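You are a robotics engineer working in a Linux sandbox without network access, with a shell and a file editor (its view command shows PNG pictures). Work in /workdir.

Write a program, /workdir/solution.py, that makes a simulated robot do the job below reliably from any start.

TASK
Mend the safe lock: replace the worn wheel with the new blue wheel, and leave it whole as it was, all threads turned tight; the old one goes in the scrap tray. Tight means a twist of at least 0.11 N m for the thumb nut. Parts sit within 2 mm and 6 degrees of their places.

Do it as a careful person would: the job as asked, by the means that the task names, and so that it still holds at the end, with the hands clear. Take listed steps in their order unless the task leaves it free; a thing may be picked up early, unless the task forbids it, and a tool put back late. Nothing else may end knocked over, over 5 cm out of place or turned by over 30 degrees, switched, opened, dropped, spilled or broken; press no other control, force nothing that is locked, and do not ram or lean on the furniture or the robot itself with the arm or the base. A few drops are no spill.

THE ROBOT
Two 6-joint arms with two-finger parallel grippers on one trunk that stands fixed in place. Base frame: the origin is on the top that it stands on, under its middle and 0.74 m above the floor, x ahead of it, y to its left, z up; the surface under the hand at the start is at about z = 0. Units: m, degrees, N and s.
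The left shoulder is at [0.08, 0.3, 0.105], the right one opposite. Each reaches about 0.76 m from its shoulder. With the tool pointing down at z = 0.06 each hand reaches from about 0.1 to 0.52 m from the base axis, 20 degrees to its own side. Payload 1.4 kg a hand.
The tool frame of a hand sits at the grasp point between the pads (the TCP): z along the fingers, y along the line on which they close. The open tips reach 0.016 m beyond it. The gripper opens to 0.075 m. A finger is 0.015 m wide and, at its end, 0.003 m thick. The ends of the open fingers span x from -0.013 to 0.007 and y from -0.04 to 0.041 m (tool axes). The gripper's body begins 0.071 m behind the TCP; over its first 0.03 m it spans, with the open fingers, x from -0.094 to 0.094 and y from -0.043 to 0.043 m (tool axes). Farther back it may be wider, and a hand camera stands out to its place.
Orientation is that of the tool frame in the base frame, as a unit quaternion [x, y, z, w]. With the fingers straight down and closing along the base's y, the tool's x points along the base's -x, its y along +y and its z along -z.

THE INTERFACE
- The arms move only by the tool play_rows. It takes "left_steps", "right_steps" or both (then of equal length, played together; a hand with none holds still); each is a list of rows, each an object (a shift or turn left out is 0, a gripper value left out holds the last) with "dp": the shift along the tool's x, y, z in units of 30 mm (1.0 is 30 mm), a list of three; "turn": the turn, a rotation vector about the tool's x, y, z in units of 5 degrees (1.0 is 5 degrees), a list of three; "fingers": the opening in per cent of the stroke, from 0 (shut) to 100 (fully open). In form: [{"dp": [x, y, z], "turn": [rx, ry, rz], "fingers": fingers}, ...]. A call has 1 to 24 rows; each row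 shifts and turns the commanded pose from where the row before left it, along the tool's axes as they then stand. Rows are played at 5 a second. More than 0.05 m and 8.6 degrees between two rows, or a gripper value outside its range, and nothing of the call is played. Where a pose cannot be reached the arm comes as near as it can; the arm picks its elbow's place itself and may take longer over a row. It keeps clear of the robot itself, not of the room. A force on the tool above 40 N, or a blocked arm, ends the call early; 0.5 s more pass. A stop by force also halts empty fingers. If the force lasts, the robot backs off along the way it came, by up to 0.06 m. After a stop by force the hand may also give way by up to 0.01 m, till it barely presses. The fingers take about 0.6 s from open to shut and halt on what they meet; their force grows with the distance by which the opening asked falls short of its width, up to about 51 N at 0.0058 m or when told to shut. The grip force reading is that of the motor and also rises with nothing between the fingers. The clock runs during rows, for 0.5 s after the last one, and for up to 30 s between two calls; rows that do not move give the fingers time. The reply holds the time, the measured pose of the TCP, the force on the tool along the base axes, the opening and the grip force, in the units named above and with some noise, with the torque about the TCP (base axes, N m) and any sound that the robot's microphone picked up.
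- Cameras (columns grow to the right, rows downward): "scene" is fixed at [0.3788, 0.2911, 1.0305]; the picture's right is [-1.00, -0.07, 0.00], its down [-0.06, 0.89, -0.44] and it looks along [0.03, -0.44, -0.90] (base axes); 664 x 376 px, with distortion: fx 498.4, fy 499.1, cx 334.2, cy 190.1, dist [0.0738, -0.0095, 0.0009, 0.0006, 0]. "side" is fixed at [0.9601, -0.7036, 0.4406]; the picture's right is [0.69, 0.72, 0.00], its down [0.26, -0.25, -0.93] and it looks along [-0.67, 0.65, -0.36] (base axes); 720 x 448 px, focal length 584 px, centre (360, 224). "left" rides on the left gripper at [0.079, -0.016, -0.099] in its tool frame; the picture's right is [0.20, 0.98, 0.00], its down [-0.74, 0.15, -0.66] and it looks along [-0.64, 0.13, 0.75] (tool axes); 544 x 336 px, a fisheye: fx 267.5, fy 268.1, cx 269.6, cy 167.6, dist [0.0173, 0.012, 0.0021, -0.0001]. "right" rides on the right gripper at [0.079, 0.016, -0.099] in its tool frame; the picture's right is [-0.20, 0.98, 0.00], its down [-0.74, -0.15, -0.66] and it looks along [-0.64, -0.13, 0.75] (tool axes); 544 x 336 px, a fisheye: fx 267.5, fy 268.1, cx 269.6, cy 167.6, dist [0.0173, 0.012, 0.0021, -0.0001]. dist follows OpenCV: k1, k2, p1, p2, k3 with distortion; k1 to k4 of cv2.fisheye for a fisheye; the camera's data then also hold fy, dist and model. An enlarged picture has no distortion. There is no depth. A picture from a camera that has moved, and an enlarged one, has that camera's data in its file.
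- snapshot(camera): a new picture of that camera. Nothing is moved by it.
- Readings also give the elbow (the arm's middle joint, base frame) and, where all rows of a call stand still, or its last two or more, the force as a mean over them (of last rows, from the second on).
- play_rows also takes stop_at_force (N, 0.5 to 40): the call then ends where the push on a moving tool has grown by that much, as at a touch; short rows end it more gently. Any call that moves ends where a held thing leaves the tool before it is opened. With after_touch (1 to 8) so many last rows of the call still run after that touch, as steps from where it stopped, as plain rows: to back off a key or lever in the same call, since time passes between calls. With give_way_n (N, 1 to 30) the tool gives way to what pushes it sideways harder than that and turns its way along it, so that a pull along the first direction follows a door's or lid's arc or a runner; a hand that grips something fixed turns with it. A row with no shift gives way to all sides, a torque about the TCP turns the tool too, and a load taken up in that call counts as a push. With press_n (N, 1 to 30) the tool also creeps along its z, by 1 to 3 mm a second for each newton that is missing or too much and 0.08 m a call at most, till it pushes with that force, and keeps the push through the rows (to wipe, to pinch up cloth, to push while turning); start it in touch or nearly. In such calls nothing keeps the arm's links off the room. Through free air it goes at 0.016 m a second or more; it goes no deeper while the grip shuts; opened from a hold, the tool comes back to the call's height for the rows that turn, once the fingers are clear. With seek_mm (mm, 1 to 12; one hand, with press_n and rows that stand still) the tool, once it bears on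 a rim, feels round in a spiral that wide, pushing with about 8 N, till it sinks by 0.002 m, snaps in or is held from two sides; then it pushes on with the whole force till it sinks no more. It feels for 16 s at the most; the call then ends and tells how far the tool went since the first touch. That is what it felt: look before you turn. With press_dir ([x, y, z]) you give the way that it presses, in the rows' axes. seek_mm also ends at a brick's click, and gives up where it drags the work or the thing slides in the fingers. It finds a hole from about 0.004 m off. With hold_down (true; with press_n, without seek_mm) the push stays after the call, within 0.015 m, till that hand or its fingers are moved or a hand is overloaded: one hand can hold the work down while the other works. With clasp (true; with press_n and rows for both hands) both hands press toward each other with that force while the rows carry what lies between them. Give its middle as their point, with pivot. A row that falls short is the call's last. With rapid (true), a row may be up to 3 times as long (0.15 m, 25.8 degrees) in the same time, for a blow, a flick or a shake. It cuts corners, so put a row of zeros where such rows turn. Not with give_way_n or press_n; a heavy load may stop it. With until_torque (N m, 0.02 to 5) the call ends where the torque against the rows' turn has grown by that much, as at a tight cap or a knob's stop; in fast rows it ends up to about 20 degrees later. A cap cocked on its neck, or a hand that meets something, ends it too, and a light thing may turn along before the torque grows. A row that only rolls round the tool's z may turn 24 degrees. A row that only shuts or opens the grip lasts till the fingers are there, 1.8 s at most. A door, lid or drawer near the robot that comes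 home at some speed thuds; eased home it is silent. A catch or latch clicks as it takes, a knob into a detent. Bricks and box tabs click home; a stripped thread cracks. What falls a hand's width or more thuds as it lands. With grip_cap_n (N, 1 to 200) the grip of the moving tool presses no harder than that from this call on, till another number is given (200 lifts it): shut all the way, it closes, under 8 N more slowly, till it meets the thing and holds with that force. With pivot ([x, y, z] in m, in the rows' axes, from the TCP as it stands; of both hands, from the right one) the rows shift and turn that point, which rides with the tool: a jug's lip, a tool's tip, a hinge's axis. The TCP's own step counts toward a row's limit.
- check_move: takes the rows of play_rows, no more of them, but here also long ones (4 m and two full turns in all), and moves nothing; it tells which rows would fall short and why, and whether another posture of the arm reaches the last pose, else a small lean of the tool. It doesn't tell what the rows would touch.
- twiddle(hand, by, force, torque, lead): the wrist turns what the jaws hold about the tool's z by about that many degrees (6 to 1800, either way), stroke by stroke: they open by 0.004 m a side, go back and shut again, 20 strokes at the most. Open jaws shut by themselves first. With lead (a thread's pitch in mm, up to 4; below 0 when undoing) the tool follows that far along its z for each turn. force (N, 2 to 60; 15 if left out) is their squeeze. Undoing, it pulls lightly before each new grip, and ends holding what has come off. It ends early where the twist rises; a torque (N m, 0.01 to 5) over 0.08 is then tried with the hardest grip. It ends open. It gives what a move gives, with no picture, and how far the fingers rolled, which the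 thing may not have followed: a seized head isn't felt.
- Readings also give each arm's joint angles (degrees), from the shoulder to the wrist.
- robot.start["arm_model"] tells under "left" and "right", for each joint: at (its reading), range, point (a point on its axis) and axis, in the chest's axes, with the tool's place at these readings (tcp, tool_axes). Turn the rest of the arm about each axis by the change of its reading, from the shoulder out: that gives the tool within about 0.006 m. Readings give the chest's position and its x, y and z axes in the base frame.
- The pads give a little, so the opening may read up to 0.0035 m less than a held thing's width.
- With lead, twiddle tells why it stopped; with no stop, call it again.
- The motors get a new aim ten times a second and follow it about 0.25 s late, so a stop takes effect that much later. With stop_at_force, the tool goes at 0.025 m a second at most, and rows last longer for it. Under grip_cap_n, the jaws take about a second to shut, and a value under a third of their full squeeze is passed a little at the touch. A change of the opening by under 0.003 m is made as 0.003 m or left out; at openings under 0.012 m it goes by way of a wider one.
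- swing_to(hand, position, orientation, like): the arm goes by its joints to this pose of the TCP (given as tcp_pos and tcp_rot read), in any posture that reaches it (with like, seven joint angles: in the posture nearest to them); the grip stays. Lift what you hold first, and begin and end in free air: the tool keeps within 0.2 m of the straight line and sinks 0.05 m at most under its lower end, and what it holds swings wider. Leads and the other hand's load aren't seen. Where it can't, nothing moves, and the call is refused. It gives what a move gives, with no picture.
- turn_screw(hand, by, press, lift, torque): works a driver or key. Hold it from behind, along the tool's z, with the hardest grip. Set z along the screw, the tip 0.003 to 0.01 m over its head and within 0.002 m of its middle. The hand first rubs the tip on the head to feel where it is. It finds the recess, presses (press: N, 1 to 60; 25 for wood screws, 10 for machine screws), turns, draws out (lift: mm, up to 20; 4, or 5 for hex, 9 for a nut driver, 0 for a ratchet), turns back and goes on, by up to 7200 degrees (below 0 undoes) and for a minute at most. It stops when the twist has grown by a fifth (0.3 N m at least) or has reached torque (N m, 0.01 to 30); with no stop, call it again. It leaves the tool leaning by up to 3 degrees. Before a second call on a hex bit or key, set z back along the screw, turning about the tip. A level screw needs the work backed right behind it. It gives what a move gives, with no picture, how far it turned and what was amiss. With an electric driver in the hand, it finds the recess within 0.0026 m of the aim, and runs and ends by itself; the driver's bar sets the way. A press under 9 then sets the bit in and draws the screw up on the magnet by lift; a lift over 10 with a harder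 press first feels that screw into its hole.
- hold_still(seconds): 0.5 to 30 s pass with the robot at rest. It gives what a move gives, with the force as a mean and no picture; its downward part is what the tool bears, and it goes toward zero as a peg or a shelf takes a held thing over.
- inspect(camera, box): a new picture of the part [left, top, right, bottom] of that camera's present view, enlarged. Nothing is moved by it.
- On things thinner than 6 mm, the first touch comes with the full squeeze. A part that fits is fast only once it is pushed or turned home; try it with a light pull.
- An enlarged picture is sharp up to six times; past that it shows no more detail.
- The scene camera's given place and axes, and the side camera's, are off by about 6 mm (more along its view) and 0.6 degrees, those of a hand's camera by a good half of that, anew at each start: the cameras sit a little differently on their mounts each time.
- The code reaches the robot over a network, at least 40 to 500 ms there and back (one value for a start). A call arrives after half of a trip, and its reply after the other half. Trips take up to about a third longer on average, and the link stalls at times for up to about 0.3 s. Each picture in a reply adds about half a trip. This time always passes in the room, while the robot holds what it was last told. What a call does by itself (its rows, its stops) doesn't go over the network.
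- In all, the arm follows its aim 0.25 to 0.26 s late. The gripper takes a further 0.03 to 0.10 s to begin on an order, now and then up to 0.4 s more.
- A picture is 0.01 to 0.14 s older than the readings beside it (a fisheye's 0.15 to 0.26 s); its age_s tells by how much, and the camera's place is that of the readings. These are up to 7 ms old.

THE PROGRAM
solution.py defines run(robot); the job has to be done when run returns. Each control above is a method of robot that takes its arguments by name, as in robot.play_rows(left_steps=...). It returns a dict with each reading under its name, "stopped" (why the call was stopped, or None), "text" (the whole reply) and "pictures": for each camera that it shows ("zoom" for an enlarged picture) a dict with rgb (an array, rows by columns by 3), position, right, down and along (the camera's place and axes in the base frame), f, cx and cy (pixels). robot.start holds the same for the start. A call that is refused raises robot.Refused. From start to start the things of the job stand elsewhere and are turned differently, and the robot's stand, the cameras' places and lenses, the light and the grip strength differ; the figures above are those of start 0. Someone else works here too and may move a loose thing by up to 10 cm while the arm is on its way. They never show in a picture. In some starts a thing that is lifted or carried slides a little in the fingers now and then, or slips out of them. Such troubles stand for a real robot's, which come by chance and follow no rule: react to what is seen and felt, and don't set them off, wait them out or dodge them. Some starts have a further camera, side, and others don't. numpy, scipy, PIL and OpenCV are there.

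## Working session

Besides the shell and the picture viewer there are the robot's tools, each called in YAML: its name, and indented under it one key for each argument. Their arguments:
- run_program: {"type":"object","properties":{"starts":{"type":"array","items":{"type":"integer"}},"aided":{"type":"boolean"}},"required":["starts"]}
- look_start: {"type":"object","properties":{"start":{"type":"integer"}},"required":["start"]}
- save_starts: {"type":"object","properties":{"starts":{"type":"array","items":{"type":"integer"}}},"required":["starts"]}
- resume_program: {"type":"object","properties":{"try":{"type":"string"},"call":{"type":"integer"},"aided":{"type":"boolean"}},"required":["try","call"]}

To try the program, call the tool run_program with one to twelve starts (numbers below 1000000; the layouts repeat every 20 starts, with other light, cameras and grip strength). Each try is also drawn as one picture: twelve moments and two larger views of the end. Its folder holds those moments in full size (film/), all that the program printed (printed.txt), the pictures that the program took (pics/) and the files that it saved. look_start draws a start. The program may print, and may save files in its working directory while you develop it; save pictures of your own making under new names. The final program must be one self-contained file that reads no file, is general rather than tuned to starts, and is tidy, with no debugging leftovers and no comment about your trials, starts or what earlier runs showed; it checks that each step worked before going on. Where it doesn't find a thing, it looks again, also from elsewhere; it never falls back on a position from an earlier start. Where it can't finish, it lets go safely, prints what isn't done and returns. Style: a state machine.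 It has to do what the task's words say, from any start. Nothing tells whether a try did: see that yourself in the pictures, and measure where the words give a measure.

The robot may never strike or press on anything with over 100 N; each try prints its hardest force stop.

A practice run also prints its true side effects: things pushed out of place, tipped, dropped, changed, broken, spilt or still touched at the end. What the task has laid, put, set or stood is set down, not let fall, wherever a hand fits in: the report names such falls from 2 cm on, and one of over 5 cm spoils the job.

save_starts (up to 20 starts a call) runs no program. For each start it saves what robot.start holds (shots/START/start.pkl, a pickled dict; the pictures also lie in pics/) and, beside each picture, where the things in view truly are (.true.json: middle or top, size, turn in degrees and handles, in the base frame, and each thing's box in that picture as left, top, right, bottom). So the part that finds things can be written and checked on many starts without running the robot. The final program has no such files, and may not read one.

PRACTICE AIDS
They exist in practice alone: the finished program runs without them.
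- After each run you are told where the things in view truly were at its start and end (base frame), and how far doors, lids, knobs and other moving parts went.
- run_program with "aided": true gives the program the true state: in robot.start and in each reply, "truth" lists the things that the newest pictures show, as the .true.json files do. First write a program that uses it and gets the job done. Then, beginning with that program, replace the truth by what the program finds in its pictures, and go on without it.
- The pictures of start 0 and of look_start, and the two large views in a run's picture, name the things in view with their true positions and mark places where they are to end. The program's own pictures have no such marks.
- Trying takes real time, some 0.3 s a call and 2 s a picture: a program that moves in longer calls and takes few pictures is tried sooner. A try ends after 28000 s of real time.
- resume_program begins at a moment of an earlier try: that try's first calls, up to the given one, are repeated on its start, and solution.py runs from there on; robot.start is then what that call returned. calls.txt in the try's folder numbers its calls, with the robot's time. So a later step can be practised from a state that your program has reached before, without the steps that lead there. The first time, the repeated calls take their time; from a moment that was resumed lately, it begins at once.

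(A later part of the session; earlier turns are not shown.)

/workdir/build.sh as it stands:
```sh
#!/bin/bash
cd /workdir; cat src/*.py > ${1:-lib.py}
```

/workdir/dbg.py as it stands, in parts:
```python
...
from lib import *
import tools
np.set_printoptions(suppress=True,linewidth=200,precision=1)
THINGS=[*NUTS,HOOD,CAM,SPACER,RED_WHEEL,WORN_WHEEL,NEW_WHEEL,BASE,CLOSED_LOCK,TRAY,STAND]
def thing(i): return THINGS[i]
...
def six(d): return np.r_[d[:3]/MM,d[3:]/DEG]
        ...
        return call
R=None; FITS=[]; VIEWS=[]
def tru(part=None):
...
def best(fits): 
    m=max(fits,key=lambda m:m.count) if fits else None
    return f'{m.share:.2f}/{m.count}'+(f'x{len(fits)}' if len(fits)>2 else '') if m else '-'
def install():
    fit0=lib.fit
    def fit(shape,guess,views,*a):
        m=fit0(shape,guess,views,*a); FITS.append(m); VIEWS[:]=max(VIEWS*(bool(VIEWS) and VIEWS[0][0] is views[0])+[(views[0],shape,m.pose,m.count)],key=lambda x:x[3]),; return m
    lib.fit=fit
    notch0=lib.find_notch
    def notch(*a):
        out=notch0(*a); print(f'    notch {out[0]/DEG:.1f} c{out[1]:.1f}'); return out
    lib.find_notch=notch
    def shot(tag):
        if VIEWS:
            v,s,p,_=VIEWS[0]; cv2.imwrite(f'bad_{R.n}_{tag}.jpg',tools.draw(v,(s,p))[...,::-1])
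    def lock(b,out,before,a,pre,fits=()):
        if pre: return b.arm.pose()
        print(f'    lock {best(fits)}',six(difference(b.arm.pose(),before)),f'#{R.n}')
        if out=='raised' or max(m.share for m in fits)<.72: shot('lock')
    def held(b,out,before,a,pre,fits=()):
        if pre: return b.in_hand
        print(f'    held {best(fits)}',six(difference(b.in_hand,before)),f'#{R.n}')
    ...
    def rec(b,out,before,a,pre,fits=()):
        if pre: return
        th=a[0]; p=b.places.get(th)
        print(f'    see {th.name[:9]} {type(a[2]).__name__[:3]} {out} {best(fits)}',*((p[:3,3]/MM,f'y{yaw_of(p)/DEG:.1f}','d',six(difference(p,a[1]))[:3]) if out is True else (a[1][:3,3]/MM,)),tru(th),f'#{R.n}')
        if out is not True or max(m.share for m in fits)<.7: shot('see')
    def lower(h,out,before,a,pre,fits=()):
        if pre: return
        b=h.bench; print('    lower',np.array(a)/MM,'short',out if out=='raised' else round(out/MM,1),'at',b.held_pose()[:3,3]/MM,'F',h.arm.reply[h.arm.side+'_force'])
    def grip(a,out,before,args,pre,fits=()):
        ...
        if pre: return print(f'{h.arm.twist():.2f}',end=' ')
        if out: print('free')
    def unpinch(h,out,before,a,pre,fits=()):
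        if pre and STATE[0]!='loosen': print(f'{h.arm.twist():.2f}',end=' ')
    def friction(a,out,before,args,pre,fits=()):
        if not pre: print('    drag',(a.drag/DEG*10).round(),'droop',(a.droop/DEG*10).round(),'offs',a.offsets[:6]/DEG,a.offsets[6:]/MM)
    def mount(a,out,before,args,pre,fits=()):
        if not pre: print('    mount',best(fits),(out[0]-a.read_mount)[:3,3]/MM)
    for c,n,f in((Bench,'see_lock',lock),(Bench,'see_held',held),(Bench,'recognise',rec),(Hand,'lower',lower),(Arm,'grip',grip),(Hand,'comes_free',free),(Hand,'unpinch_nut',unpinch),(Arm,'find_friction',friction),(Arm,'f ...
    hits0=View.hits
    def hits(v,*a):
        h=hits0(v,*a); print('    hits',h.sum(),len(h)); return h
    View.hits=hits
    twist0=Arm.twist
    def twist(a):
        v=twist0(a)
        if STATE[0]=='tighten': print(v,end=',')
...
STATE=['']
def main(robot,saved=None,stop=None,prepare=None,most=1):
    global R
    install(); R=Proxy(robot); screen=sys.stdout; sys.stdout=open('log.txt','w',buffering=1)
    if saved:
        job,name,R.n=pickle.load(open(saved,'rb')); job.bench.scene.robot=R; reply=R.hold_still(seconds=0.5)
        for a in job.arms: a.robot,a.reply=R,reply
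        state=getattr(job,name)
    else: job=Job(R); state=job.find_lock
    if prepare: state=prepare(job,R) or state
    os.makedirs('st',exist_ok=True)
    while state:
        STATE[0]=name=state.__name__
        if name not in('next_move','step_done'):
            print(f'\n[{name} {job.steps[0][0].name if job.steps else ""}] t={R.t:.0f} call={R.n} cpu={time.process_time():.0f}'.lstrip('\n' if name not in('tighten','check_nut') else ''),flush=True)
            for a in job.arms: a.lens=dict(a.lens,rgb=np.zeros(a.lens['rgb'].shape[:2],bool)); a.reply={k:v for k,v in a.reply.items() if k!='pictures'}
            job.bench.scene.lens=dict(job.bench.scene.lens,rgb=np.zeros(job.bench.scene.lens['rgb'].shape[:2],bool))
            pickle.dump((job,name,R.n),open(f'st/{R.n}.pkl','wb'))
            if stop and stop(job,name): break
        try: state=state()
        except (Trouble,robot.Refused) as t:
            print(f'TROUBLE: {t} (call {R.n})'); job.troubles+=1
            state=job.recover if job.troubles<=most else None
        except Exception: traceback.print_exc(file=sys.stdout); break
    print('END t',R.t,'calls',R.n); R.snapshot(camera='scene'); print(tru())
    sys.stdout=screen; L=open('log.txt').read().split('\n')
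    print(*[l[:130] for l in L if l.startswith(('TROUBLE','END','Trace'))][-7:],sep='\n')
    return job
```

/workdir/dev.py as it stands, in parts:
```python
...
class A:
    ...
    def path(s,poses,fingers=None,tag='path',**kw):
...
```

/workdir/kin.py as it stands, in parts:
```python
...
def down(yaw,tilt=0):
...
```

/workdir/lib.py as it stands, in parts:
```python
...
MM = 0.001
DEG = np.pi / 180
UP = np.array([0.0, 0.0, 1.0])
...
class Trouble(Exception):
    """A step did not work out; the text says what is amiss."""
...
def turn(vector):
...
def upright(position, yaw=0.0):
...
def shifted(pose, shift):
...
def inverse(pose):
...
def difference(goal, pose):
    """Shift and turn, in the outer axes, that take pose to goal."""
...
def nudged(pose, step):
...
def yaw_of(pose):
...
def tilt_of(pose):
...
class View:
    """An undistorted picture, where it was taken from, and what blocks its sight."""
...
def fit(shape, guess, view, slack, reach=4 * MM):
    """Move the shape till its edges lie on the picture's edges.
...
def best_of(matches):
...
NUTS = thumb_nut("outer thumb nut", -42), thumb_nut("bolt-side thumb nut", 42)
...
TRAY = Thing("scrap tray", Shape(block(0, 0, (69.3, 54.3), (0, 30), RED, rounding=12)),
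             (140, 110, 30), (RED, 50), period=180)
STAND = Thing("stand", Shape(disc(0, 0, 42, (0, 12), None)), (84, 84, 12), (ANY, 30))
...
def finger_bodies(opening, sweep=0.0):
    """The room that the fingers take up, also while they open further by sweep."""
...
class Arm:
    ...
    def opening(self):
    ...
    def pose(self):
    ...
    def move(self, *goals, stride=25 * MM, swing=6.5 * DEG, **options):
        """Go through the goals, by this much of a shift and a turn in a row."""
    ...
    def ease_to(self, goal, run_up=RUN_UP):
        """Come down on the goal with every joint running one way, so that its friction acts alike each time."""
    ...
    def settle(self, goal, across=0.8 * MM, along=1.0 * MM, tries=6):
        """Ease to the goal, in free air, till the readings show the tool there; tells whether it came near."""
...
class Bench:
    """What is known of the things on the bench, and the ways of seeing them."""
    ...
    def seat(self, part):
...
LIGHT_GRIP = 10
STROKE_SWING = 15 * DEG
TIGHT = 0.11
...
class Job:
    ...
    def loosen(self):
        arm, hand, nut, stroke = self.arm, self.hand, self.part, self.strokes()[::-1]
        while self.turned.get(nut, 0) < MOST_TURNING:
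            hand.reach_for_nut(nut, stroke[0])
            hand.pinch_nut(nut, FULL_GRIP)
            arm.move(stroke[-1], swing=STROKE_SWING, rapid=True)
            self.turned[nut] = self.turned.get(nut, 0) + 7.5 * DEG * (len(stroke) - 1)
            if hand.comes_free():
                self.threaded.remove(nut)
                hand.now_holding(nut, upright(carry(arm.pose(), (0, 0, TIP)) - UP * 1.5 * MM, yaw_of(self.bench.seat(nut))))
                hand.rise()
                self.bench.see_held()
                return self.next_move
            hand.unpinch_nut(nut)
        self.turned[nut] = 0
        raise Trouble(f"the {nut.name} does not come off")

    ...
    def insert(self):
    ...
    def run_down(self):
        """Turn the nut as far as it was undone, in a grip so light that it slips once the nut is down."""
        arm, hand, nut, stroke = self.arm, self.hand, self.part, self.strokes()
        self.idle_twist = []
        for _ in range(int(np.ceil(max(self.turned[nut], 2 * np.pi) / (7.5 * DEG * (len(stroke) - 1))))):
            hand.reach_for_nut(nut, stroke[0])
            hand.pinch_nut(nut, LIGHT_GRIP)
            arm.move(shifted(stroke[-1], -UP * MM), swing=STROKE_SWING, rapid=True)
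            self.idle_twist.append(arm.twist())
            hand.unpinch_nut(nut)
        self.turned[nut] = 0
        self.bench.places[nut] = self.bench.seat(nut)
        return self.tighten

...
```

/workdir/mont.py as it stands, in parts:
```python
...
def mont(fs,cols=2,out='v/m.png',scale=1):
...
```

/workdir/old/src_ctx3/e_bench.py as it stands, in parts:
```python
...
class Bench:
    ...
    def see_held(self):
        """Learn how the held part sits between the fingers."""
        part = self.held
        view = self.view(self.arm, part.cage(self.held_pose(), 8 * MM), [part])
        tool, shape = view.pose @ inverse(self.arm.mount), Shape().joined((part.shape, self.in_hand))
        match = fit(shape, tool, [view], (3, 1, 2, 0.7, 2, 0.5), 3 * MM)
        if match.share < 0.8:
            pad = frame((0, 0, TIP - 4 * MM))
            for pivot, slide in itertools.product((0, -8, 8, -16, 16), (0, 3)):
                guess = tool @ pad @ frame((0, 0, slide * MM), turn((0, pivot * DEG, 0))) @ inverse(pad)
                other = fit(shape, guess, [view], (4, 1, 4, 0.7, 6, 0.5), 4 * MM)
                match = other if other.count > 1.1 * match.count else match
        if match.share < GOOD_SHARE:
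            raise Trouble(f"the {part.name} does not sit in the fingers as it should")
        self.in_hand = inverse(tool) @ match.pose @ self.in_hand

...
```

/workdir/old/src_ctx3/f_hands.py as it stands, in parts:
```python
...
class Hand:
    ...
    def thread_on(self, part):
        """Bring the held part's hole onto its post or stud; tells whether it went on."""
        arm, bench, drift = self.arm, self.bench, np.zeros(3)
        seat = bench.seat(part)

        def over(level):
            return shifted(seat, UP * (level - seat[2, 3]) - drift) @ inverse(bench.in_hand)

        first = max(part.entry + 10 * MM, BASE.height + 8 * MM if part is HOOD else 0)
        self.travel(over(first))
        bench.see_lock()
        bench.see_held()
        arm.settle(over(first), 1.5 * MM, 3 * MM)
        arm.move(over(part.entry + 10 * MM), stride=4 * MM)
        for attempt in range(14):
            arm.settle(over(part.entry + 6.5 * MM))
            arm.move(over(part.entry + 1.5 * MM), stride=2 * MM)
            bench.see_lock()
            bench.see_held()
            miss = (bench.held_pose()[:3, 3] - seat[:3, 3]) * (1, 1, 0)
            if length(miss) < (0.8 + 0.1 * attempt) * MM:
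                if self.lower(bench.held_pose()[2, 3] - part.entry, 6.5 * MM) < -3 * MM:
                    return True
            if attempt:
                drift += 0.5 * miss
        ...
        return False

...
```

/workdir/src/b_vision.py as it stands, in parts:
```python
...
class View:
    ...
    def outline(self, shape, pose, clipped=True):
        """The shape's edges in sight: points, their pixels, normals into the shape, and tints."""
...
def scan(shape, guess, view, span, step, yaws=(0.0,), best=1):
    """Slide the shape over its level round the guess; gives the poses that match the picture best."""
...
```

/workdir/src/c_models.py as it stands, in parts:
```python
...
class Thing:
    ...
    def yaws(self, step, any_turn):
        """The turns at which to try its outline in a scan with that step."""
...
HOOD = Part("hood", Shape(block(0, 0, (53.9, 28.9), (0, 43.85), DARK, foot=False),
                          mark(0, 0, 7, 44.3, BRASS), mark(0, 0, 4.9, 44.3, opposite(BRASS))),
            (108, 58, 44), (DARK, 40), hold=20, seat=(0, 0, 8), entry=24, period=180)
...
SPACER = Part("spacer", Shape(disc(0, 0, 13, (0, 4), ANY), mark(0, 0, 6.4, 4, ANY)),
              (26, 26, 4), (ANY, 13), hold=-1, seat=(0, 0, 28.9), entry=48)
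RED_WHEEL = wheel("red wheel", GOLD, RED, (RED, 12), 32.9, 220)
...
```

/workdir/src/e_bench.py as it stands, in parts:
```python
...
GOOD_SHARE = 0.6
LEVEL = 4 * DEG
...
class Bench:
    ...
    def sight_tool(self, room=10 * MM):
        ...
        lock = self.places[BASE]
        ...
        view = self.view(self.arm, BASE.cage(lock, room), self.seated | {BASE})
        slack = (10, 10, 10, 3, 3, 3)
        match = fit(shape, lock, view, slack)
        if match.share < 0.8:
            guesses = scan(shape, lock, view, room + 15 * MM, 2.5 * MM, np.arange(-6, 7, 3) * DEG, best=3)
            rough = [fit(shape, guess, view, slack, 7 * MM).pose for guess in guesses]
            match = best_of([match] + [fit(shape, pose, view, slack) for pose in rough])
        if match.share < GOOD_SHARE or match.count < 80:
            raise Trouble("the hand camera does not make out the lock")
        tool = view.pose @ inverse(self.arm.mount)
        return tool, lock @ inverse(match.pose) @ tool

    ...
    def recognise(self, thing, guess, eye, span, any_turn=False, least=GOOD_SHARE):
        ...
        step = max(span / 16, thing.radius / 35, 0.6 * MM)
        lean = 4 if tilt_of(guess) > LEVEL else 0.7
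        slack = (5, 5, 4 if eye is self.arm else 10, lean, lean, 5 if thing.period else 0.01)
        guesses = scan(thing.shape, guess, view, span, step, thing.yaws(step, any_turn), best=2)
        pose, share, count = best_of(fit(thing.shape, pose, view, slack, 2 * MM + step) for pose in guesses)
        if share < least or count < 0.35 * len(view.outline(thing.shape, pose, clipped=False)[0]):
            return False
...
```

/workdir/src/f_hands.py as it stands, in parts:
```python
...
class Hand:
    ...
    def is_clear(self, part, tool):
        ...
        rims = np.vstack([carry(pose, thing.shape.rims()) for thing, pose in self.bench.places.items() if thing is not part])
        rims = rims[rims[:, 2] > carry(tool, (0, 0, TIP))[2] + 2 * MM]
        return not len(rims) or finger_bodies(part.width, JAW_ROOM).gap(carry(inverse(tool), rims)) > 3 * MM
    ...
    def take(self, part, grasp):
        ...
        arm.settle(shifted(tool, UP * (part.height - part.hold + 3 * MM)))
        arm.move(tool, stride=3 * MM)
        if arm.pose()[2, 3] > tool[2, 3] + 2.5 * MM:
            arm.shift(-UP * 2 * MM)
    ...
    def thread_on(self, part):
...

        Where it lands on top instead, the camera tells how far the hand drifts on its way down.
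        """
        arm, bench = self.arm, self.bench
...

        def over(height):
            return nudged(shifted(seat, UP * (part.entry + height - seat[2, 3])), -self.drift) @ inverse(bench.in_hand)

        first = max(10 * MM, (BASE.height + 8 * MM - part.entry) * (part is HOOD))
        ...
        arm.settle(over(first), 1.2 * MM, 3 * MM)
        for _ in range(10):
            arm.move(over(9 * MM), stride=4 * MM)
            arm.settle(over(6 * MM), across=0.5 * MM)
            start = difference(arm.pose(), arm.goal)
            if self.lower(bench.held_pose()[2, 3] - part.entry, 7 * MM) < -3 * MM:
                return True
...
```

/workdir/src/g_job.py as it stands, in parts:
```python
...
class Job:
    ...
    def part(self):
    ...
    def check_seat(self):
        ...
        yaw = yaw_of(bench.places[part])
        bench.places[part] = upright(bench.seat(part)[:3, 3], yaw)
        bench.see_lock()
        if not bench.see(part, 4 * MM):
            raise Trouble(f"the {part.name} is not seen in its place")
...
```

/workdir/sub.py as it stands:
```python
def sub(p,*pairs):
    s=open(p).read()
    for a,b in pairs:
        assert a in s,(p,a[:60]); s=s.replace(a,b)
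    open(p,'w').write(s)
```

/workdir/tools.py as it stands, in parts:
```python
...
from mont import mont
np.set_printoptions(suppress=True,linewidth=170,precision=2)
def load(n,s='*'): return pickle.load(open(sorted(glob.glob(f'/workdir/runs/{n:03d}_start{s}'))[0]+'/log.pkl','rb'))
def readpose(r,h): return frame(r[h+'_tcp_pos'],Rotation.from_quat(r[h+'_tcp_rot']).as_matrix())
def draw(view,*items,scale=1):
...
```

```bash
cd /workdir; python3 - <<'E'
from sub import sub
sub('src/g_job.py',
('arm.move(stroke[-1], swing=STROKE_SWING, rapid=True)','arm.move(*stroke[1::2], stroke[-1], swing=STROKE_SWING, rapid=True)'),
('arm.move(shifted(stroke[-1], -UP * MM), swing=STROKE_SWING, rapid=True)','arm.move(*(shifted(tool, -UP * MM) for tool in (*stroke[1::2], stroke[-1])), swing=STROKE_SWING, rapid=True)'))
sub('src/f_hands.py',('STROKE_SWING = 15 * DEG','STROKE_SWING = 16 * DEG'))
sub('dbg.py',
('''    def fit(shape,guess,views,*a):
        m=fit0(shape,guess,views,*a); FITS.append(m); VIEWS[:]=max(VIEWS*(bool(VIEWS) and VIEWS[0][0] is views[0])+[(views[0],shape,m.pose,m.count)],key=lambda x:x[3]),; return m''',
'''    def fit(shape,guess,view,*a):
        m=fit0(shape,guess,view,*a); FITS.append(m); VIEWS[:]=max(VIEWS*(bool(VIEWS) and VIEWS[0][0] is view)+[(view,shape,m.pose,m.count*m.share)],key=lambda x:x[3]),; return m
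    view0=Bench.view; os.makedirs('vw',exist_ok=True)
    def view(b,eye,points,subjects=()):
        v=view0(b,eye,points,subjects); a=b.arm
        pickle.dump(dict(jpg=cv2.imencode('.jpg',v.image.astype(np.uint8),[1,96])[1],f=v.f,centre=v.centre,pose=v.pose,hand=eye is a,subjects=list(subjects),places=b.places,seated=b.seated,held=b.held,in_hand=b.in_hand,mount=a and a.mount,opening=a and a.opening(),state=STATE[0],truth=R.truth),open(f'vw/{R.n}.pkl','wb'))
        return v
    Bench.view=view'''),
('''    notch0=lib.find_notch
    def notch(*a):
        out=notch0(*a); print(f'    notch {out[0]/DEG:.1f} c{out[1]:.1f}'); return out
    lib.find_notch=notch''','''    notch0=lib.notch_turn
    def notch(*a):
        out=notch0(*a); NOTE[0]=f'n{out/DEG:.1f}'; return out
    lib.notch_turn=notch'''),
("m=max(fits,key=lambda m:m.count) if fits else None\n    return f'{m.share:.2f}/{m.count}'+(f'x{len(fits)}' if len(fits)>2 else '') if m else '-'",
 "m=best_of(fits) if fits else None; note,NOTE[0]=NOTE[0],''\n    return f'{m.share:.2f}/{m.count}'+(f'x{len(fits)}' if len(fits)>2 else '')+' '+note if m else '-'"),
('R=None; FITS=[]','NOTE=[""]; R=None; FITS=[]'),
('''        if pre: return b.arm.pose()
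        print(f'    lock {best(fits)}',six(difference(b.arm.pose(),before)),f'#{R.n}')
''','''        if pre: return
        ok=not isinstance(out,str)
        print(f'    lock {best(fits)}',six(difference(out[1],out[0])) if ok else out,*(('held-seat',six(difference(out[1]@b.in_hand,b.seat(b.held)))) if ok and b.held else ()),f'#{R.n}')
        out='' if ok else out
'''),("(Bench,'see_lock',lock)","(Bench,'sight_tool',lock)"),
("f'y{yaw_of(p)/DEG:.1f}',","f'y{yaw_of(p)/DEG:.1f} t{tilt_of(p)/DEG:.0f}',"),
("b=h.bench; print('    lower',","b=h.bench; print('    lower',*(('drift',six(h.drift)[[0,1,5]]) if a[1]==7*MM else ()),"),
("        state=getattr(job,name)\n","        state=getattr(job,name); job.hand.__dict__.setdefault('drift',np.zeros(6)); job.__dict__.setdefault('astray',False)\n"),
("most=1","most=6"),
("    print('END t'","    np.set_printoptions(precision=1); print('END t'"),
("import tools\n","import tools\n"))
sub('tools.py',("np.set_printoptions(suppress=True,linewidth=170,precision=2)\n","np.set_printoptions(suppress=True,linewidth=170,precision=1)\n"))
open('tools.py','a').write('''
def vw(run,call):
    """a saved view with its blockers, and the record"""
    d=pickle.load(open(glob.glob(f'/workdir/runs/{run}*/vw/{call}.pkl')[0],'rb'))
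    bl=[(t.shape,p) for t,p in d['places'].items() if t not in d['subjects'] and t not in (STAND,TRAY)]
    if d['hand']:
        d['tool']=tool=d['pose']@inverse(d['mount']); bl.append((finger_bodies(d['opening']),tool))
        if d['held'] and d['held'] not in d['subjects']: bl.append((d['held'].shape,tool@d['in_hand']))
    return View(dict(rgb=cv2.imdecode(d['jpg'],1),f=d['f'],cx=d['centre'][0]+.5,cy=d['centre'][1]+.5),d['pose'],bl),d
''')
E
./build.sh; python3 -m pyflakes lib.py 2>/dev/null | head; cat > solution.py <<'E'
import sys; sys.path.insert(0,'/workdir')
import dbg
def run(robot):
    dbg.main(robot,saved='/workdir/runs/025_start4/st/370.pkl')
E
```

```text
(no output)
```

resume_program:
  try: "025_start4"
  call: 370
  aided: true

```text
start 4: the program ran to its end; ended at 968 s after 264 calls; force stops 0; side effects: sl hood is still touched; picture: runs/027_start4/film.png
truly, at the start (base frame, m): blue wheel middle [0.25, 0.3, 0.016], turned -90.0 degrees; lock hood middle [0.3, 0.08, 0.03], turned -90.0 degrees; thumb nut middle [0.3, 0.122, 0.058], turned -90.0 degrees; thumb nut middle [0.3, 0.038, 0.058], turned -90.0 degrees; scrap top [0.27, -0.22, 0.004], turned -90.0 degrees; leaflet middle [0.504, 0.157, 0.133], turned -85.0 degrees; scrap tray middle [0.27, -0.22, 0.015], turned -90.0 degrees; relocker box middle [0.66, -0.42, 0.035], turned -90.0 degrees; dial ring box middle [0.66, 0.56, 0.055], turned -89.0 degrees
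truly, at the end (base frame, m): green wheel middle [0.3, 0.08, 0.014], turned -90.0 degrees; blue wheel middle [0.3, 0.08, 0.025], turned -90.0 degrees; red wheel middle [0.3, 0.08, 0.037], turned -90.0 degrees; drive cam middle [0.3, 0.08, 0.044], turned -90.0 degrees; lock hood middle [0.296, 0.078, 0.095], turned -90.0 degrees; thumb nut middle [0.213, 0.143, 0.007], turned -8.0 degrees; thumb nut middle [0.185, 0.064, 0.007], turned -4.0 degrees; worn wheel middle [0.263, -0.201, 0.008], turned -68.0 degrees; scrap top [0.27, -0.22, 0.004], turned -90.0 degrees; leaflet middle [0.504, 0.157, 0.133], turned -85.0 degrees; scrap tray middle [0.27, -0.22, 0.015], turned -90.0 degrees; relocker box middle [0.66, -0.42, 0.035], turned -90.0 degrees
TROUBLE: the hand camera does not make out the lock (call 608)
TROUBLE: the hand camera does not make out the lock (call 613)
TROUBLE: the hand camera does not make out the lock (call 618)
TROUBLE: the hand camera does not make out the lock (call 623)
TROUBLE: the hand camera does not make out the lock (call 628)
TROUBLE: the hand camera does not make out the lock (call 633)
END t 967.5 calls 633
```

```bash
cd /workdir; cut -c1-170 runs/027_start4/log.txt | grep -v '^$' | head -120; rm -f v/m.png; python3 -c "
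from mont import mont
import glob
mont(sorted(glob.glob('runs/027_start4/bad_*'))[:3],3)"
```

```text
[pick spacer] t=645 call=371 cpu=0
    lock 0.83/430  [ 0.7 -0.1  1.3 -0.1  0.1  0. ] #376
    see spacer Arm True 1.00/59  [306.3  80.5  29.3] y-89.6 t0 d [ 0.2 -0.1  0.4] <wheel  [300.  80.  31.] y-90.0 t0> #377
    grip 24.8 tips [308.1  79.3  31.6] h -90 tilt 0 F [-0.4, -0.9, 0.0]
    held 0.87/61  [-1.3  0.  -1.4 -0.3 -0.6 -0. ] #383
[lay_aside spacer] t=659 call=383 cpu=1
    held 0.84/59  [ 0.3 -0.  -0.6 -0.1  0.2 -0. ] #388
    lower [10.3  6. ] short 1.0 at [279.4 210.5   1. ] F [-2.2, -0.4, 9.7]
    see spacer Arm True 0.99/97  [277.4 211.6   1.4] y-119.5 t0 d [-2.   0.9 -0.6] <wheel  [272. 210.   2.] y-120.0 t0> #395
spacer: laid aside
[approach worn wheel] t=672 call=395 cpu=1
[pick worn wheel] t=672 call=395 cpu=1
    lock 0.85/430  [ 0.2  0.2  1.   0.  -0.2  0.1] #400
    see worn whee Arm True 0.83/110 n0.0 [306.6  80.2  23.1] y-89.6 t0 d [ 0.6 -0.4  1.5] <worn w [300.  80.  25.] y-90.0 t0> #401
    grip 44.9 tips [307.2  79.7  24.5] h -90 tilt 0 F [0.6, -0.7, 1.1]
    held 0.67/103x11 n-0.5 [-1.8  0.1 -0.7 -0.6 -0.4  0.5] #409
[scrap worn wheel] t=691 call=409 cpu=3
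    see scrap tra Arm True 0.74/111  [ 276.  -225.3    5.7] y-89.3 t0 d [-2.3 -5.3  5.7] <scrap  [ 270. -220.   15.] y-90.0 t0> #413
    lower [15.3  5. ] short -0.2 at [ 268.9 -205.7   16.6] F [-0.6, 0.0, -0.7]
    see worn whee Arm True 0.90/157 n0.0 [ 269.1 -202.7    8.6] y-67.3 t0 d [-1.4  1.5 -1.1] <worn w [ 263. -201.    8.] y-68.0 t0> #420
worn wheel: put in the scrap tray
[approach blue wheel] t=707 call=420 cpu=4
    see blue whee Arm True 0.97/168 n-89.5 [255.8 302.7  12.5] y-89.5 t0 d [1.2 2.4 0.5] <blue w [250. 300.  16.] y-90.0 t0> #424
[pick blue wheel] t=714 call=424 cpu=5
    see blue whee Arm True 0.96/167 n0.0 [255.4 302.7  13.1] y-89.5 t0 d [-0.4 -0.1  0.6] <blue w [250. 300.  16.] y-90.0 t0> #430
    grip 44.9 tips [256.3 303.4  15. ] h -89 tilt 0 F [2.1, -0.1, 0.4]
    held 0.91/139 n-0.5 [-1.3  0.1 -0.5  0.4  0.4  0.5] #436
[insert blue wheel] t=733 call=436 cpu=7
    lock 0.92/301  [-0.8 -0.2 -2.3  0.1  0.4 -0.1] held-seat [-1.1  2.1 33.5  0.3  0.6 -0.2] #441
    held 0.82/126 n0.5 [ 0.1 -0.  -0.1 -0.   0.1 -0.5] #442
    lower drift [0. 0. 0.] [6.7 7. ] short -1.0 at [307.2  81.   47. ] F [1.4, -2.5, 6.6]
    lock 0.90/301  [0.3 0.1 0.4 0.1 0.1 0. ] held-seat [-0.   1.5 25.6  0.2  0.  -0.1] #448
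    held 0.82/126 n0.0 [-0.  -0.  -0.  -0.1 -0.2 -0. ] #450
    lower drift [-0.3  1.1 -0.1] [6.9 7. ] short -6.8 at [307.4  79.9  41.2] F [-0.3, -0.6, 0.1]
    lower [19.6  4. ] short -0.6 at [307.2  79.2  21. ] F [-0.4, 0.1, 4.1]
[check_seat blue wheel] t=765 call=460 cpu=8
    lock 0.87/434  [ 1.1  0.4 -0.3  0.1  0.1  0.1] #461
    see blue whee Arm True 0.77/101 n0.0 [306.1  80.9  21.3] y-89.5 t0 d [-0.   0.2 -0.3] <blue w [300.  80.  25.] y-90.0 t0> #462
blue wheel: fitted
[approach spacer] t=765 call=462 cpu=9
    see spacer Arm True 0.94/92  [278.4 213.6  -0.6] y-119.5 t0 d [ 1.  2. -2.] <wheel  [272. 210.   2.] y-120.0 t0> #466
[pick spacer] t=770 call=466 cpu=9
    see spacer Arm False 0.01/1  [278.4 213.6  -0.6] <wheel  [223. 194.   2.] y-118.0 t0> #469
[find_part spacer] t=774 call=469 cpu=9
    see spacer Arm True 0.72/55  [227.5 193.8  -3.3] y-121.4 t8 d [-0.4 -0.3 -1.2] <wheel  [223. 194.   2.] y-118.0 t0> #472
TROUBLE: the spacer lay elsewhere than expected (call 472)
[recover spacer] t=777 call=472 cpu=10
[approach spacer] t=780 call=475 cpu=10
    see spacer Arm True 0.79/77  [229.5 194.2  -3. ] y-121.4 t7 d [2.  0.4 0.3] <wheel  [223. 194.   2.] y-118.0 t0> #479
[pick spacer] t=783 call=479 cpu=10
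    see spacer Arm True 1.00/98  [229.4 195.3  -0.2] y-121.2 t0 d [-0.1  1.1  2.8] <wheel  [223. 194.   2.] y-118.0 t0> #483
TROUBLE: the spacer is turned otherwise than thought (call 483)
[recover spacer] t=789 call=483 cpu=11
[approach spacer] t=793 call=486 cpu=11
    see spacer Arm True 0.95/93  [230.2 195.8   0.1] y-121.2 t0 d [0.9 0.5 0.3] <wheel  [223. 194.   2.] y-118.0 t0> #488
[pick spacer] t=794 call=488 cpu=11
    see spacer Arm True 0.99/97  [229.5 195.2  -0.4] y-121.2 t0 d [-0.7 -0.6 -0.5] <wheel  [223. 194.   2.] y-118.0 t0> #491
    grip 24.6 tips [229.7 195.8   1.1] h -121 tilt 0 F [0.4, -0.3, 0.0]
    held 0.73/51x11  [-0.6 -0.  -0.8  0.2  0.4 -0. ] #498
[insert spacer] t=807 call=498 cpu=11
    lock 0.85/320  [-0.7 -0.4  1.  -0.1 -0.2  0.1] held-seat [-1.5  0.1 31.1 -0.2 -0.2  0.2] #504
    held 0.86/60  [ 0.1  0.  -0.2 -0.2  0.1  0. ] #505
    lower drift [-0.3  1.1 -0.1] [4.9 7. ] short -7.2 at [306.8  79.3  40.8] F [0.3, 0.2, 0.4]
    lower [11.9  4. ] short 0.3 at [306.8  79.3  29.2] F [1.4, -0.8, 5.3]
[check_seat spacer] t=829 call=515 cpu=11
    lock 0.88/449  [ 0.7  1.1 -2.1 -0.1  0.1  0. ] #516
    see spacer Arm True 1.00/58  [305.6  80.9  27.8] y-89.6 t0 d [-0.5  0.2 -1.1] <wheel  [300.  80.  31.] y-86.0 t0> #517
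spacer: fitted
[approach red wheel] t=829 call=517 cpu=12
    see red wheel Arm True 0.95/166 n0.0 [301.2 -58.8  -0.6] y-89.4 t0 d [ 1.2  0.2 -2.8] <red wh [296. -59.   4.] y-90.0 t0> #521
[pick red wheel] t=833 call=521 cpu=12
    see red wheel Arm True 0.97/169 n0.0 [302.1 -58.6  -0.1] y-89.4 t0 d [0.9 0.1 0.5] <red wh [296. -59.   4.] y-90.0 t0> #524
    grip 44.9 tips [303.1 -58.3   3.8] h -89 tilt 0 F [-1.8, 1.7, 0.4]
    held 0.88/136 n0.0 [-0.9  0.1 -0.3 -0.1 -0.6 -0. ] #532
[insert red wheel] t=850 call=532 cpu=14
    lock 0.83/267  [-1.1 -1.   1.3 -0.  -0.1 -0.2] held-seat [-2.3 -0.5 24.   0.2  0.4 -0.1] #538
    held 0.80/123x11 n0.0 [ 0.1 -0.  -0.1 -0.2  0.1 -0. ] #539
    lower drift [-0.3  1.1 -0.1] [6.8 7. ] short -5.4 at [306.9  79.7  42.6] F [0.6, 0.3, 0.3]
    lower [9.7 4. ] short -0.6 at [306.9  79.7  32.3] F [0.3, -0.9, 3.3]
[check_seat red wheel] t=872 call=548 cpu=15
    lock 0.83/437  [ 1.2 -0.1 -0.6  0.   0.2  0.2] #549
    see red wheel Arm True 0.75/112 n0.0 [305.8  80.7  32.7] y-89.4 t0 d [-0.3  0.  -0.2] <red wh [300.  80.  37.] y-90.0 t0> #550
red wheel: fitted
[approach drive cam] t=872 call=550 cpu=16
    see drive cam Arm True 0.94/125 n0.5 [175.  110.7   0.4] y-89.6 t0 d [ 1.5 -2.4 -1. ] <drive  [168. 112.   4.] y-90.0 t0> #554
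[pick drive cam] t=877 call=554 cpu=17
    see drive cam Arm True 0.95/127 n0.5 [174.4 111.8  -1.3] y-89.1 t0 d [-0.6  1.1 -1.7] <drive  [168. 112.   4.] y-90.0 t0> #557
    grip 32.8 tips [174.7 112.4   1.4] h -89 tilt 0 F [0.1, -0.5, -0.2]
    held 0.77/77x11 n-0.5 [-1.8 -0.  -1.6  0.3 -1.   0.5] #564
[insert drive cam] t=891 call=564 cpu=18
    lock 0.77/283x7  [-0.9  0.2  0.6  0.  -0.2 -0.1] held-seat [-1.6 -1.  16.7 -0.  -0.2  0.1] #569
    held 0.91/91 n0.0 [ 0.  0. -0. -0.  0. -0.] #570
    lower drift [-0.3  1.1 -0.1] [5.2 7. ] short -6.4 at [307.4  79.3  41.6] F [0.5, -0.1, -0.2]
    lower [1.6 4. ] short -0.3 at [307.2  79.8  39.7] F [0.4, -0.6, 2.9]
[check_seat drive cam] t=914 call=581 cpu=20
    lock 0.78/407x7  [ 0.4 -0.1 -1.1  0.1  0.1  0. ] #582
    see drive cam Arm True 0.80/105 n0.0 [305.7  81.1  39.3] y-89.7 t0 d [-0.3  0.4 -0.7] <drive  [300.  80.  44.] y-90.0 t0> #583
drive cam: fitted
[approach hood] t=914 call=583 cpu=21
    see hood Arm True 0.99/180  [174.5 -34.3   0.9] y-90.1 t0 d [-0.3 -1.4 -2.8] <lock h [170. -33.  22.] y-90.0 t0> #587
[pick hood] t=921 call=587 cpu=22
    see hood Arm True 0.99/180  [176.2 -35.    0.5] y-89.9 t0 d [ 1.7 -0.7 -0.4] <lock h [170. -33.  22.] y-90.0 t0> #590
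    grip 57.8 tips [176.7 -34.8  22.6] h -90 tilt 0 F [0.3, 0.6, 0.0]
    held 0.94/134  [-1.   0.1 -0.8 -0.1 -0.5  0.1] #597
[insert hood] t=935 call=597 cpu=22
    lock 1.00/46  raised #603
TROUBLE: the hand camera does not make out the lock (call 603)
[recover hood] t=942 call=603 cpu=22
[insert hood] t=944 call=605 cpu=22
    lock 1.00/42  raised #608
TROUBLE: the hand camera does not make out the lock (call 608)
[recover hood] t=946 call=608 cpu=22
[insert hood] t=948 call=610 cpu=22
    lock 1.00/42  raised #613
TROUBLE: the hand camera does not make out the lock (call 613)
[recover hood] t=951 call=613 cpu=22
[insert hood] t=952 call=615 cpu=22
    lock 1.00/45  raised #618
TROUBLE: the hand camera does not make out the lock (call 618)
[recover hood] t=955 call=618 cpu=22
```

View /workdir/v/m.png

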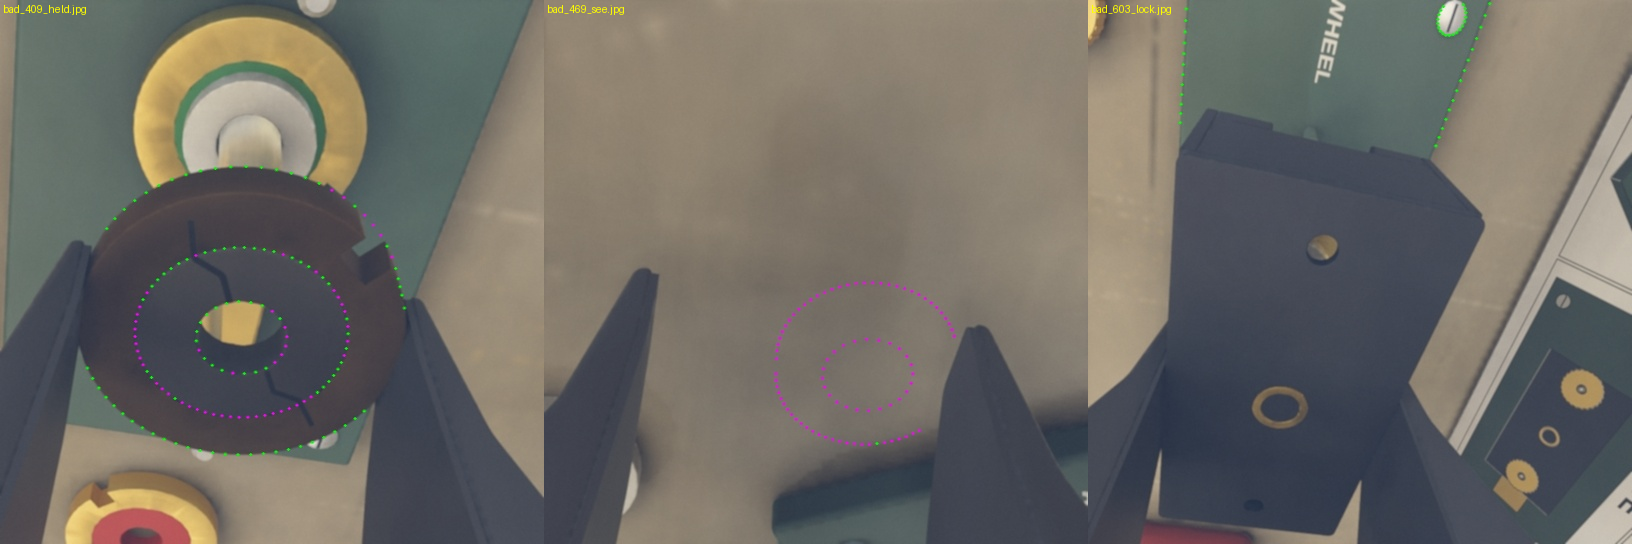

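```bash
cd /workdir
python3 - <<'E'
from sub import sub
sub('src/e_bench.py',
('''        slack = (10, 10, 10, 3, 3, 3)
        match = fit(shape, lock, view, slack)
        if match.share < 0.8:
''','''        tool, in_sight = view.pose @ inverse(self.arm.mount), len(view.outline(shape, lock)[0])
        if in_sight < 25 and self.held is HOOD:
            return tool, tool
        slack = (10, 10, 10, 3, 3, 3) if in_sight > 150 else (1.5, 1.5, 1.5, 0.3, 0.3, 0.4)
        match = fit(shape, lock, view, slack)
        if match.share < 0.8 and in_sight > 150:
'''),
('''        if match.share < GOOD_SHARE or match.count < 80:
            raise Trouble("the hand camera does not make out the lock")
        tool = view.pose @ inverse(self.arm.mount)
''','''        if match.share < GOOD_SHARE:
            raise Trouble("the hand camera does not make out the lock")
'''),
('''        lean = 4 if tilt_of(guess) > LEVEL else 0.7
        slack = (5, 5, 4 if eye is self.arm else 10, lean, lean, 5 if thing.period else 0.01)
        guesses = scan(thing.shape, guess, view, span, step, thing.yaws(step, any_turn), best=2)
        pose, share, count = best_of(fit(thing.shape, pose, view, slack, 2 * MM + step) for pose in guesses)
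''','''
        def best_near(start, sway):
            slack = (5, 5, 4 if eye is self.arm else 10, sway, sway, 5 if thing.period else 0.01)
            return best_of(fit(thing.shape, pose, view, slack, 2 * MM + step)
                           for pose in scan(thing.shape, start, view, span, step, thing.yaws(step, any_turn), best=2))

        match = best_near(upright(guess[:3, 3], yaw_of(guess)), 0.7)
        if tilt_of(guess) > LEVEL:
            aslant = best_near(guess, 4)
            match = aslant if aslant.share > match.share + 0.08 else match
        pose, share, count = match
'''))
sub('src/c_models.py',('hold=-1,','hold=0.5,'))
sub('src/f_hands.py',
('(0, 0, TIP))[2] + 2 * MM]','(0, 0, TIP))[2] + 3 * MM]'),
('''        arm.move(tool, stride=3 * MM)
        if arm.pose()''','''        arm.move(shifted(tool, -UP * 3 * MM * (part is SPACER)), stride=3 * MM)
        if arm.pose()'''),
('''        def over(height):
            return nudged(shifted(seat, UP * (part.entry + height - seat[2, 3])), -self.drift) @ inverse(bench.in_hand)
''','''        def over(height, aside=0):
            pose = shifted(seat, UP * (part.entry + height - seat[2, 3]) + aside)
            return nudged(pose, -self.drift) @ inverse(bench.in_hand)
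'''),
('''        for _ in range(10):
            arm.move(over(9 * MM), stride=4 * MM)
            arm.settle(over(6 * MM), across=0.5 * MM)
            start = difference(arm.pose(), arm.goal)
''','''        for attempt in range(14):
            aside = turn(UP * attempt * 137.5 * DEG) @ (0.6 * MM * max(0, attempt - 1) ** 0.5, 0, 0)
            arm.move(over(9 * MM), stride=4 * MM)
            arm.settle(over(6 * MM, aside), across=0.5 * MM)
            start = difference(arm.pose(), over(6 * MM))
'''),
('''        Where it lands on top instead, the camera tells how far the hand drifts on its way down.
''','''        Where it lands on top instead, the camera tells how far the hand drifts on its way down,
        and later attempts spread out in a spiral.
'''))
sub('src/g_job.py',('''        bench.places[part] = upright(bench.seat(part)[:3, 3], yaw)
''','''        bench.places[part] = upright(bench.seat(part)[:3, 3], yaw)
        self.arm.ease_to(self.arm.goal)
'''))
E
./build.sh
```

```text
(no output)
```

resume_program:
  try: "025_start4"
  call: 370
  aided: true

```text
start 4: the program ran to its end; ended at 1033 s after 304 calls; force stops 0; side effects: none; picture: runs/028_start4/film.png
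truly, at the start (base frame, m): blue wheel middle [0.25, 0.3, 0.016], turned -90.0 degrees; lock hood middle [0.3, 0.08, 0.03], turned -90.0 degrees; thumb nut middle [0.3, 0.122, 0.058], turned -90.0 degrees; thumb nut middle [0.3, 0.038, 0.058], turned -90.0 degrees; scrap top [0.27, -0.22, 0.004], turned -90.0 degrees; leaflet middle [0.504, 0.157, 0.133], turned -85.0 degrees; scrap tray middle [0.27, -0.22, 0.015], turned -90.0 degrees; relocker box middle [0.66, -0.42, 0.035], turned -90.0 degrees; dial ring box middle [0.66, 0.56, 0.055], turned -89.0 degrees
truly, at the end (base frame, m): green wheel middle [0.3, 0.08, 0.014], turned -90.0 degrees; blue wheel middle [0.3, 0.08, 0.025], turned -90.0 degrees; red wheel middle [0.3, 0.08, 0.037], turned -91.0 degrees; drive cam middle [0.3, 0.08, 0.044], turned -90.0 degrees; lock hood middle [0.3, 0.08, 0.03], turned -90.0 degrees; thumb nut middle [0.21, 0.136, 0.007], turned -14.0 degrees; thumb nut middle [0.185, 0.064, 0.007], turned -4.0 degrees; worn wheel middle [0.263, -0.199, 0.008], turned -68.0 degrees; scrap top [0.27, -0.22, 0.004], turned -90.0 degrees; scrap tray middle [0.27, -0.22, 0.015], turned -90.0 degrees; leaflet middle [0.504, 0.157, 0.133], turned -85.0 degrees; relocker box middle [0.66, -0.42, 0.035], turned -90.0 degrees
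TROUBLE: the outer thumb nut lay elsewhere than expected (call 658)
TROUBLE: the fingers cannot get at the outer thumb nut (call 661)
TROUBLE: the fingers cannot get at the outer thumb nut (call 664)
TROUBLE: the fingers cannot get at the outer thumb nut (call 667)
TROUBLE: the fingers cannot get at the outer thumb nut (call 670)
TROUBLE: the fingers cannot get at the outer thumb nut (call 673)
END t 1033.2 calls 673
```

```bash
cd /workdir; cat > lg.sh <<'E'
#!/bin/bash
# lg.sh RUNDIRPATTERN 'from-regex' [n] : compact log
grep -v '^$' runs/$1*/log.txt | sed 's/ <.*> #/ #/; s/  */ /g; s/\[ /[/g; s/ \]/]/g' | awk "/$2/{p=1} p" | cut -c1-${4:-150} | head -${3:-60}
E
chmod +x lg.sh; grep -c 'lower drift' runs/028*/log.txt; grep TROUBLE runs/028*/log.txt | head -3; grep 'grip 24' runs/028*/log.txt; ./lg.sh 028 'approach hood' 45;  rm -f v/m.png; python3 -c "
from mont import mont
import glob
mont(sorted(glob.glob('runs/028_start4/bad_6*'))[:3],3)"
```

```text
8
TROUBLE: the spacer lay elsewhere than expected (call 479)
TROUBLE: the hood sticks on its way down (call 618)
TROUBLE: the arm was stopped: stopped in row 6 (left hand): the held thing left the tool; the commanded pose is now the measured one (call 652)
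    grip 24.8 tips [307.2  81.6  30. ] h -90 tilt 0 F [-0.5, -0.6, 0.0]
    grip 24.8 tips [228.9 195.1   2.2] h -121 tilt 0 F [0.5, -0.9, -0.4]
[approach hood] t=925 call=587 cpu=24
 see hood Arm True 0.99/180 [173.9 -34.3 2.4] y-90.1 t0 d [-0.9 -1.4 -1.3] #591
[pick hood] t=930 call=591 cpu=25
 see hood Arm True 0.99/180 [175.5 -35.1 1.8] y-89.9 t0 d [1.7 -0.8 -0.5] #594
 grip 57.8 tips [175.2 -34.8 22.7] h -90 tilt 0 F [-0.4, -1.5, 1.2]
 held 0.95/135 [-1. 0.1 -0.6 -0.1 -0.7 0.1] #600
[insert hood] t=942 call=600 cpu=25
 lock 1.00/43 [-0.2 -0.8 -0.3 0. 0. -0.1] held-seat [-0.6 -1.5 63.2 -0.2 0.1 -0.] #607
 held 0.82/116 [-0. -0. 0. 0. -0. 0.1] #608
 lower drift [-1.3 0.9 0.1] [7.5 7.] short -6.0 at [307.4 79.4 18.] F [0.6, -0.4, -0.5]
 lower [10. 4.] short 3.7 at [307.6 78.8 11.7] F [0.2, -2.5, 5.0]
TROUBLE: the hood sticks on its way down (call 618)
[recover hood] t=970 call=618 cpu=25
[insert hood] t=973 call=620 cpu=25
 lock 1.00/43 [-0. 0.3 -0.2 0. 0. -0.] held-seat [-0.2 -0.2 65. 0. -0.4 -0.1] #623
 held 0.97/139 [-0.6 0.1 3.4 -0.1 -0.9 -0.] #624
 lower drift [-1.3 0.9 0.1] [7.1 7.] short -5.7 at [307.4 79.6 18.3] F [-0.2, -0.7, -2.5]
 lower [10.3 4.] short -0.3 at [307.6 79.3 7.7] F [0.0, -1.2, 4.1]
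[check_seat hood] t=995 call=635 cpu=25
 lock 0.93/345 [-0.2 0.1 0.5 -0. -0.3 0.] #637
 see hood Arm True 0.95/170 [306.4 80.6 7.8] y-89.9 t0 d [0.3 -0.1 -0.2] #638
hood: fitted
[approach outer thumb nut] t=996 call=638 cpu=25
 see outer thu Arm True 0.93/128 [218.1 142.2 0.2] y-89.5 t0 d [-1.6 -0.1 -1.] #642
[pick outer thumb nut] t=1000 call=642 cpu=26
 see outer thu Arm True 0.94/128 [217.8 143.6 1.1] y-89.5 t0 d [-0.3 1.4 0.9] #646
 grip 23.5 tips [217.8 144. 6.9] h -90 tilt 0 F [0.4, 0.6, -0.3]
TROUBLE: the arm was stopped: stopped in row 6 (left hand): the held thing left the tool; the commanded pose is now the measured one (call 652)
[recover outer thumb nut] t=1014 call=652 cpu=26
[find_part outer thumb nut] t=1017 call=655 cpu=26
 see outer thu Arm True 0.94/131x4 [386.5 28.3 36.3] y-87.7 t39 d [5.7 5.7 -5.5] #658
TROUBLE: the outer thumb nut lay elsewhere than expected (call 658)
[recover outer thumb nut] t=1018 call=658 cpu=29
[approach outer thumb nut] t=1023 call=661 cpu=29
TROUBLE: the fingers cannot get at the outer thumb nut (call 661)
[recover outer thumb nut] t=1023 call=661 cpu=29
[approach outer thumb nut] t=1026 call=664 cpu=29
TROUBLE: the fingers cannot get at the outer thumb nut (call 664)
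[recover outer thumb nut] t=1026 call=664 cpu=29
[approach outer thumb nut] t=1028 call=667 cpu=29
TROUBLE: the fingers cannot get at the outer thumb nut (call 667)
[recover outer thumb nut] t=1028 call=667 cpu=29
[approach outer thumb nut] t=1031 call=670 cpu=29
TROUBLE: the fingers cannot get at the outer thumb nut (call 670)
[recover outer thumb nut] t=1031 call=670 cpu=29Traceback (most recent call last):
  File "<string>", line 4, in <module>
    mont(sorted(glob.glob('runs/028_start4/bad_6*'))[:3],3)
    ~~~~^^^^^^^^^^^^^^^^^^^^^^^^^^^^^^^^^^^^^^^^^^^^^^^^^^^
  File "/workdir/mont.py", line 6, in mont
    w=max(i.width for i in ims); h=max(i.height for i in ims)
ValueError: max() iterable argument is empty
```

View /workdir/v/m.png

```text
The path /workdir/v/m.png does not exist. Please provide a valid path.
```

```bash
cd /workdir; ls runs/028_start4/vw | sort -n | tail -4; rm -f v/m.png; python3 -c "
import dbg
from tools import *
ims=[]
for c in (656,657,658):
    v,d=vw('028',c); ims.append(draw(v,(NUTS[0].shape,upright((.216,.137,0)))))
    print(c,v.f,v.pose[:3,3]*1000)
mont(ims,3)"
```

```text
642.pkl
646.pkl
657.pkl
658.pklTraceback (most recent call last):
  File "<string>", line 6, in <module>
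    v,d=vw('028',c); ims.append(draw(v,(NUTS[0].shape,upright((.216,.137,0)))))
        ~~^^^^^^^^^
  File "/workdir/tools.py", line 54, in vw
    d=pickle.load(open(glob.glob(f'/workdir/runs/{run}*/vw/{call}.pkl')[0],'rb'))
                       ~~~~~~~~~~~~~~~~~~~~~~~~~~~~~~~~~~~~~~~~~~~~~~~~^^^
IndexError: list index out of range
```

View /workdir/v/m.png

```text
The path /workdir/v/m.png does not exist. Please provide a valid path.
```

```bash
cd /workdir; rm -f v/m.png; python3 -c "
import dbg
from tools import *
ims=[]
for c in (657,658):
    v,d=vw('028',c); ims.append(draw(v,(NUTS[0].shape,upright((.216,.137,0)))))
    print(c,v.f,v.pose[:3,3]*1000)
mont(ims,2)"
```

```text
657 279.3 [200.8 221.6 188.2]
658 766.6 [200.8 221.6 188.3]
```

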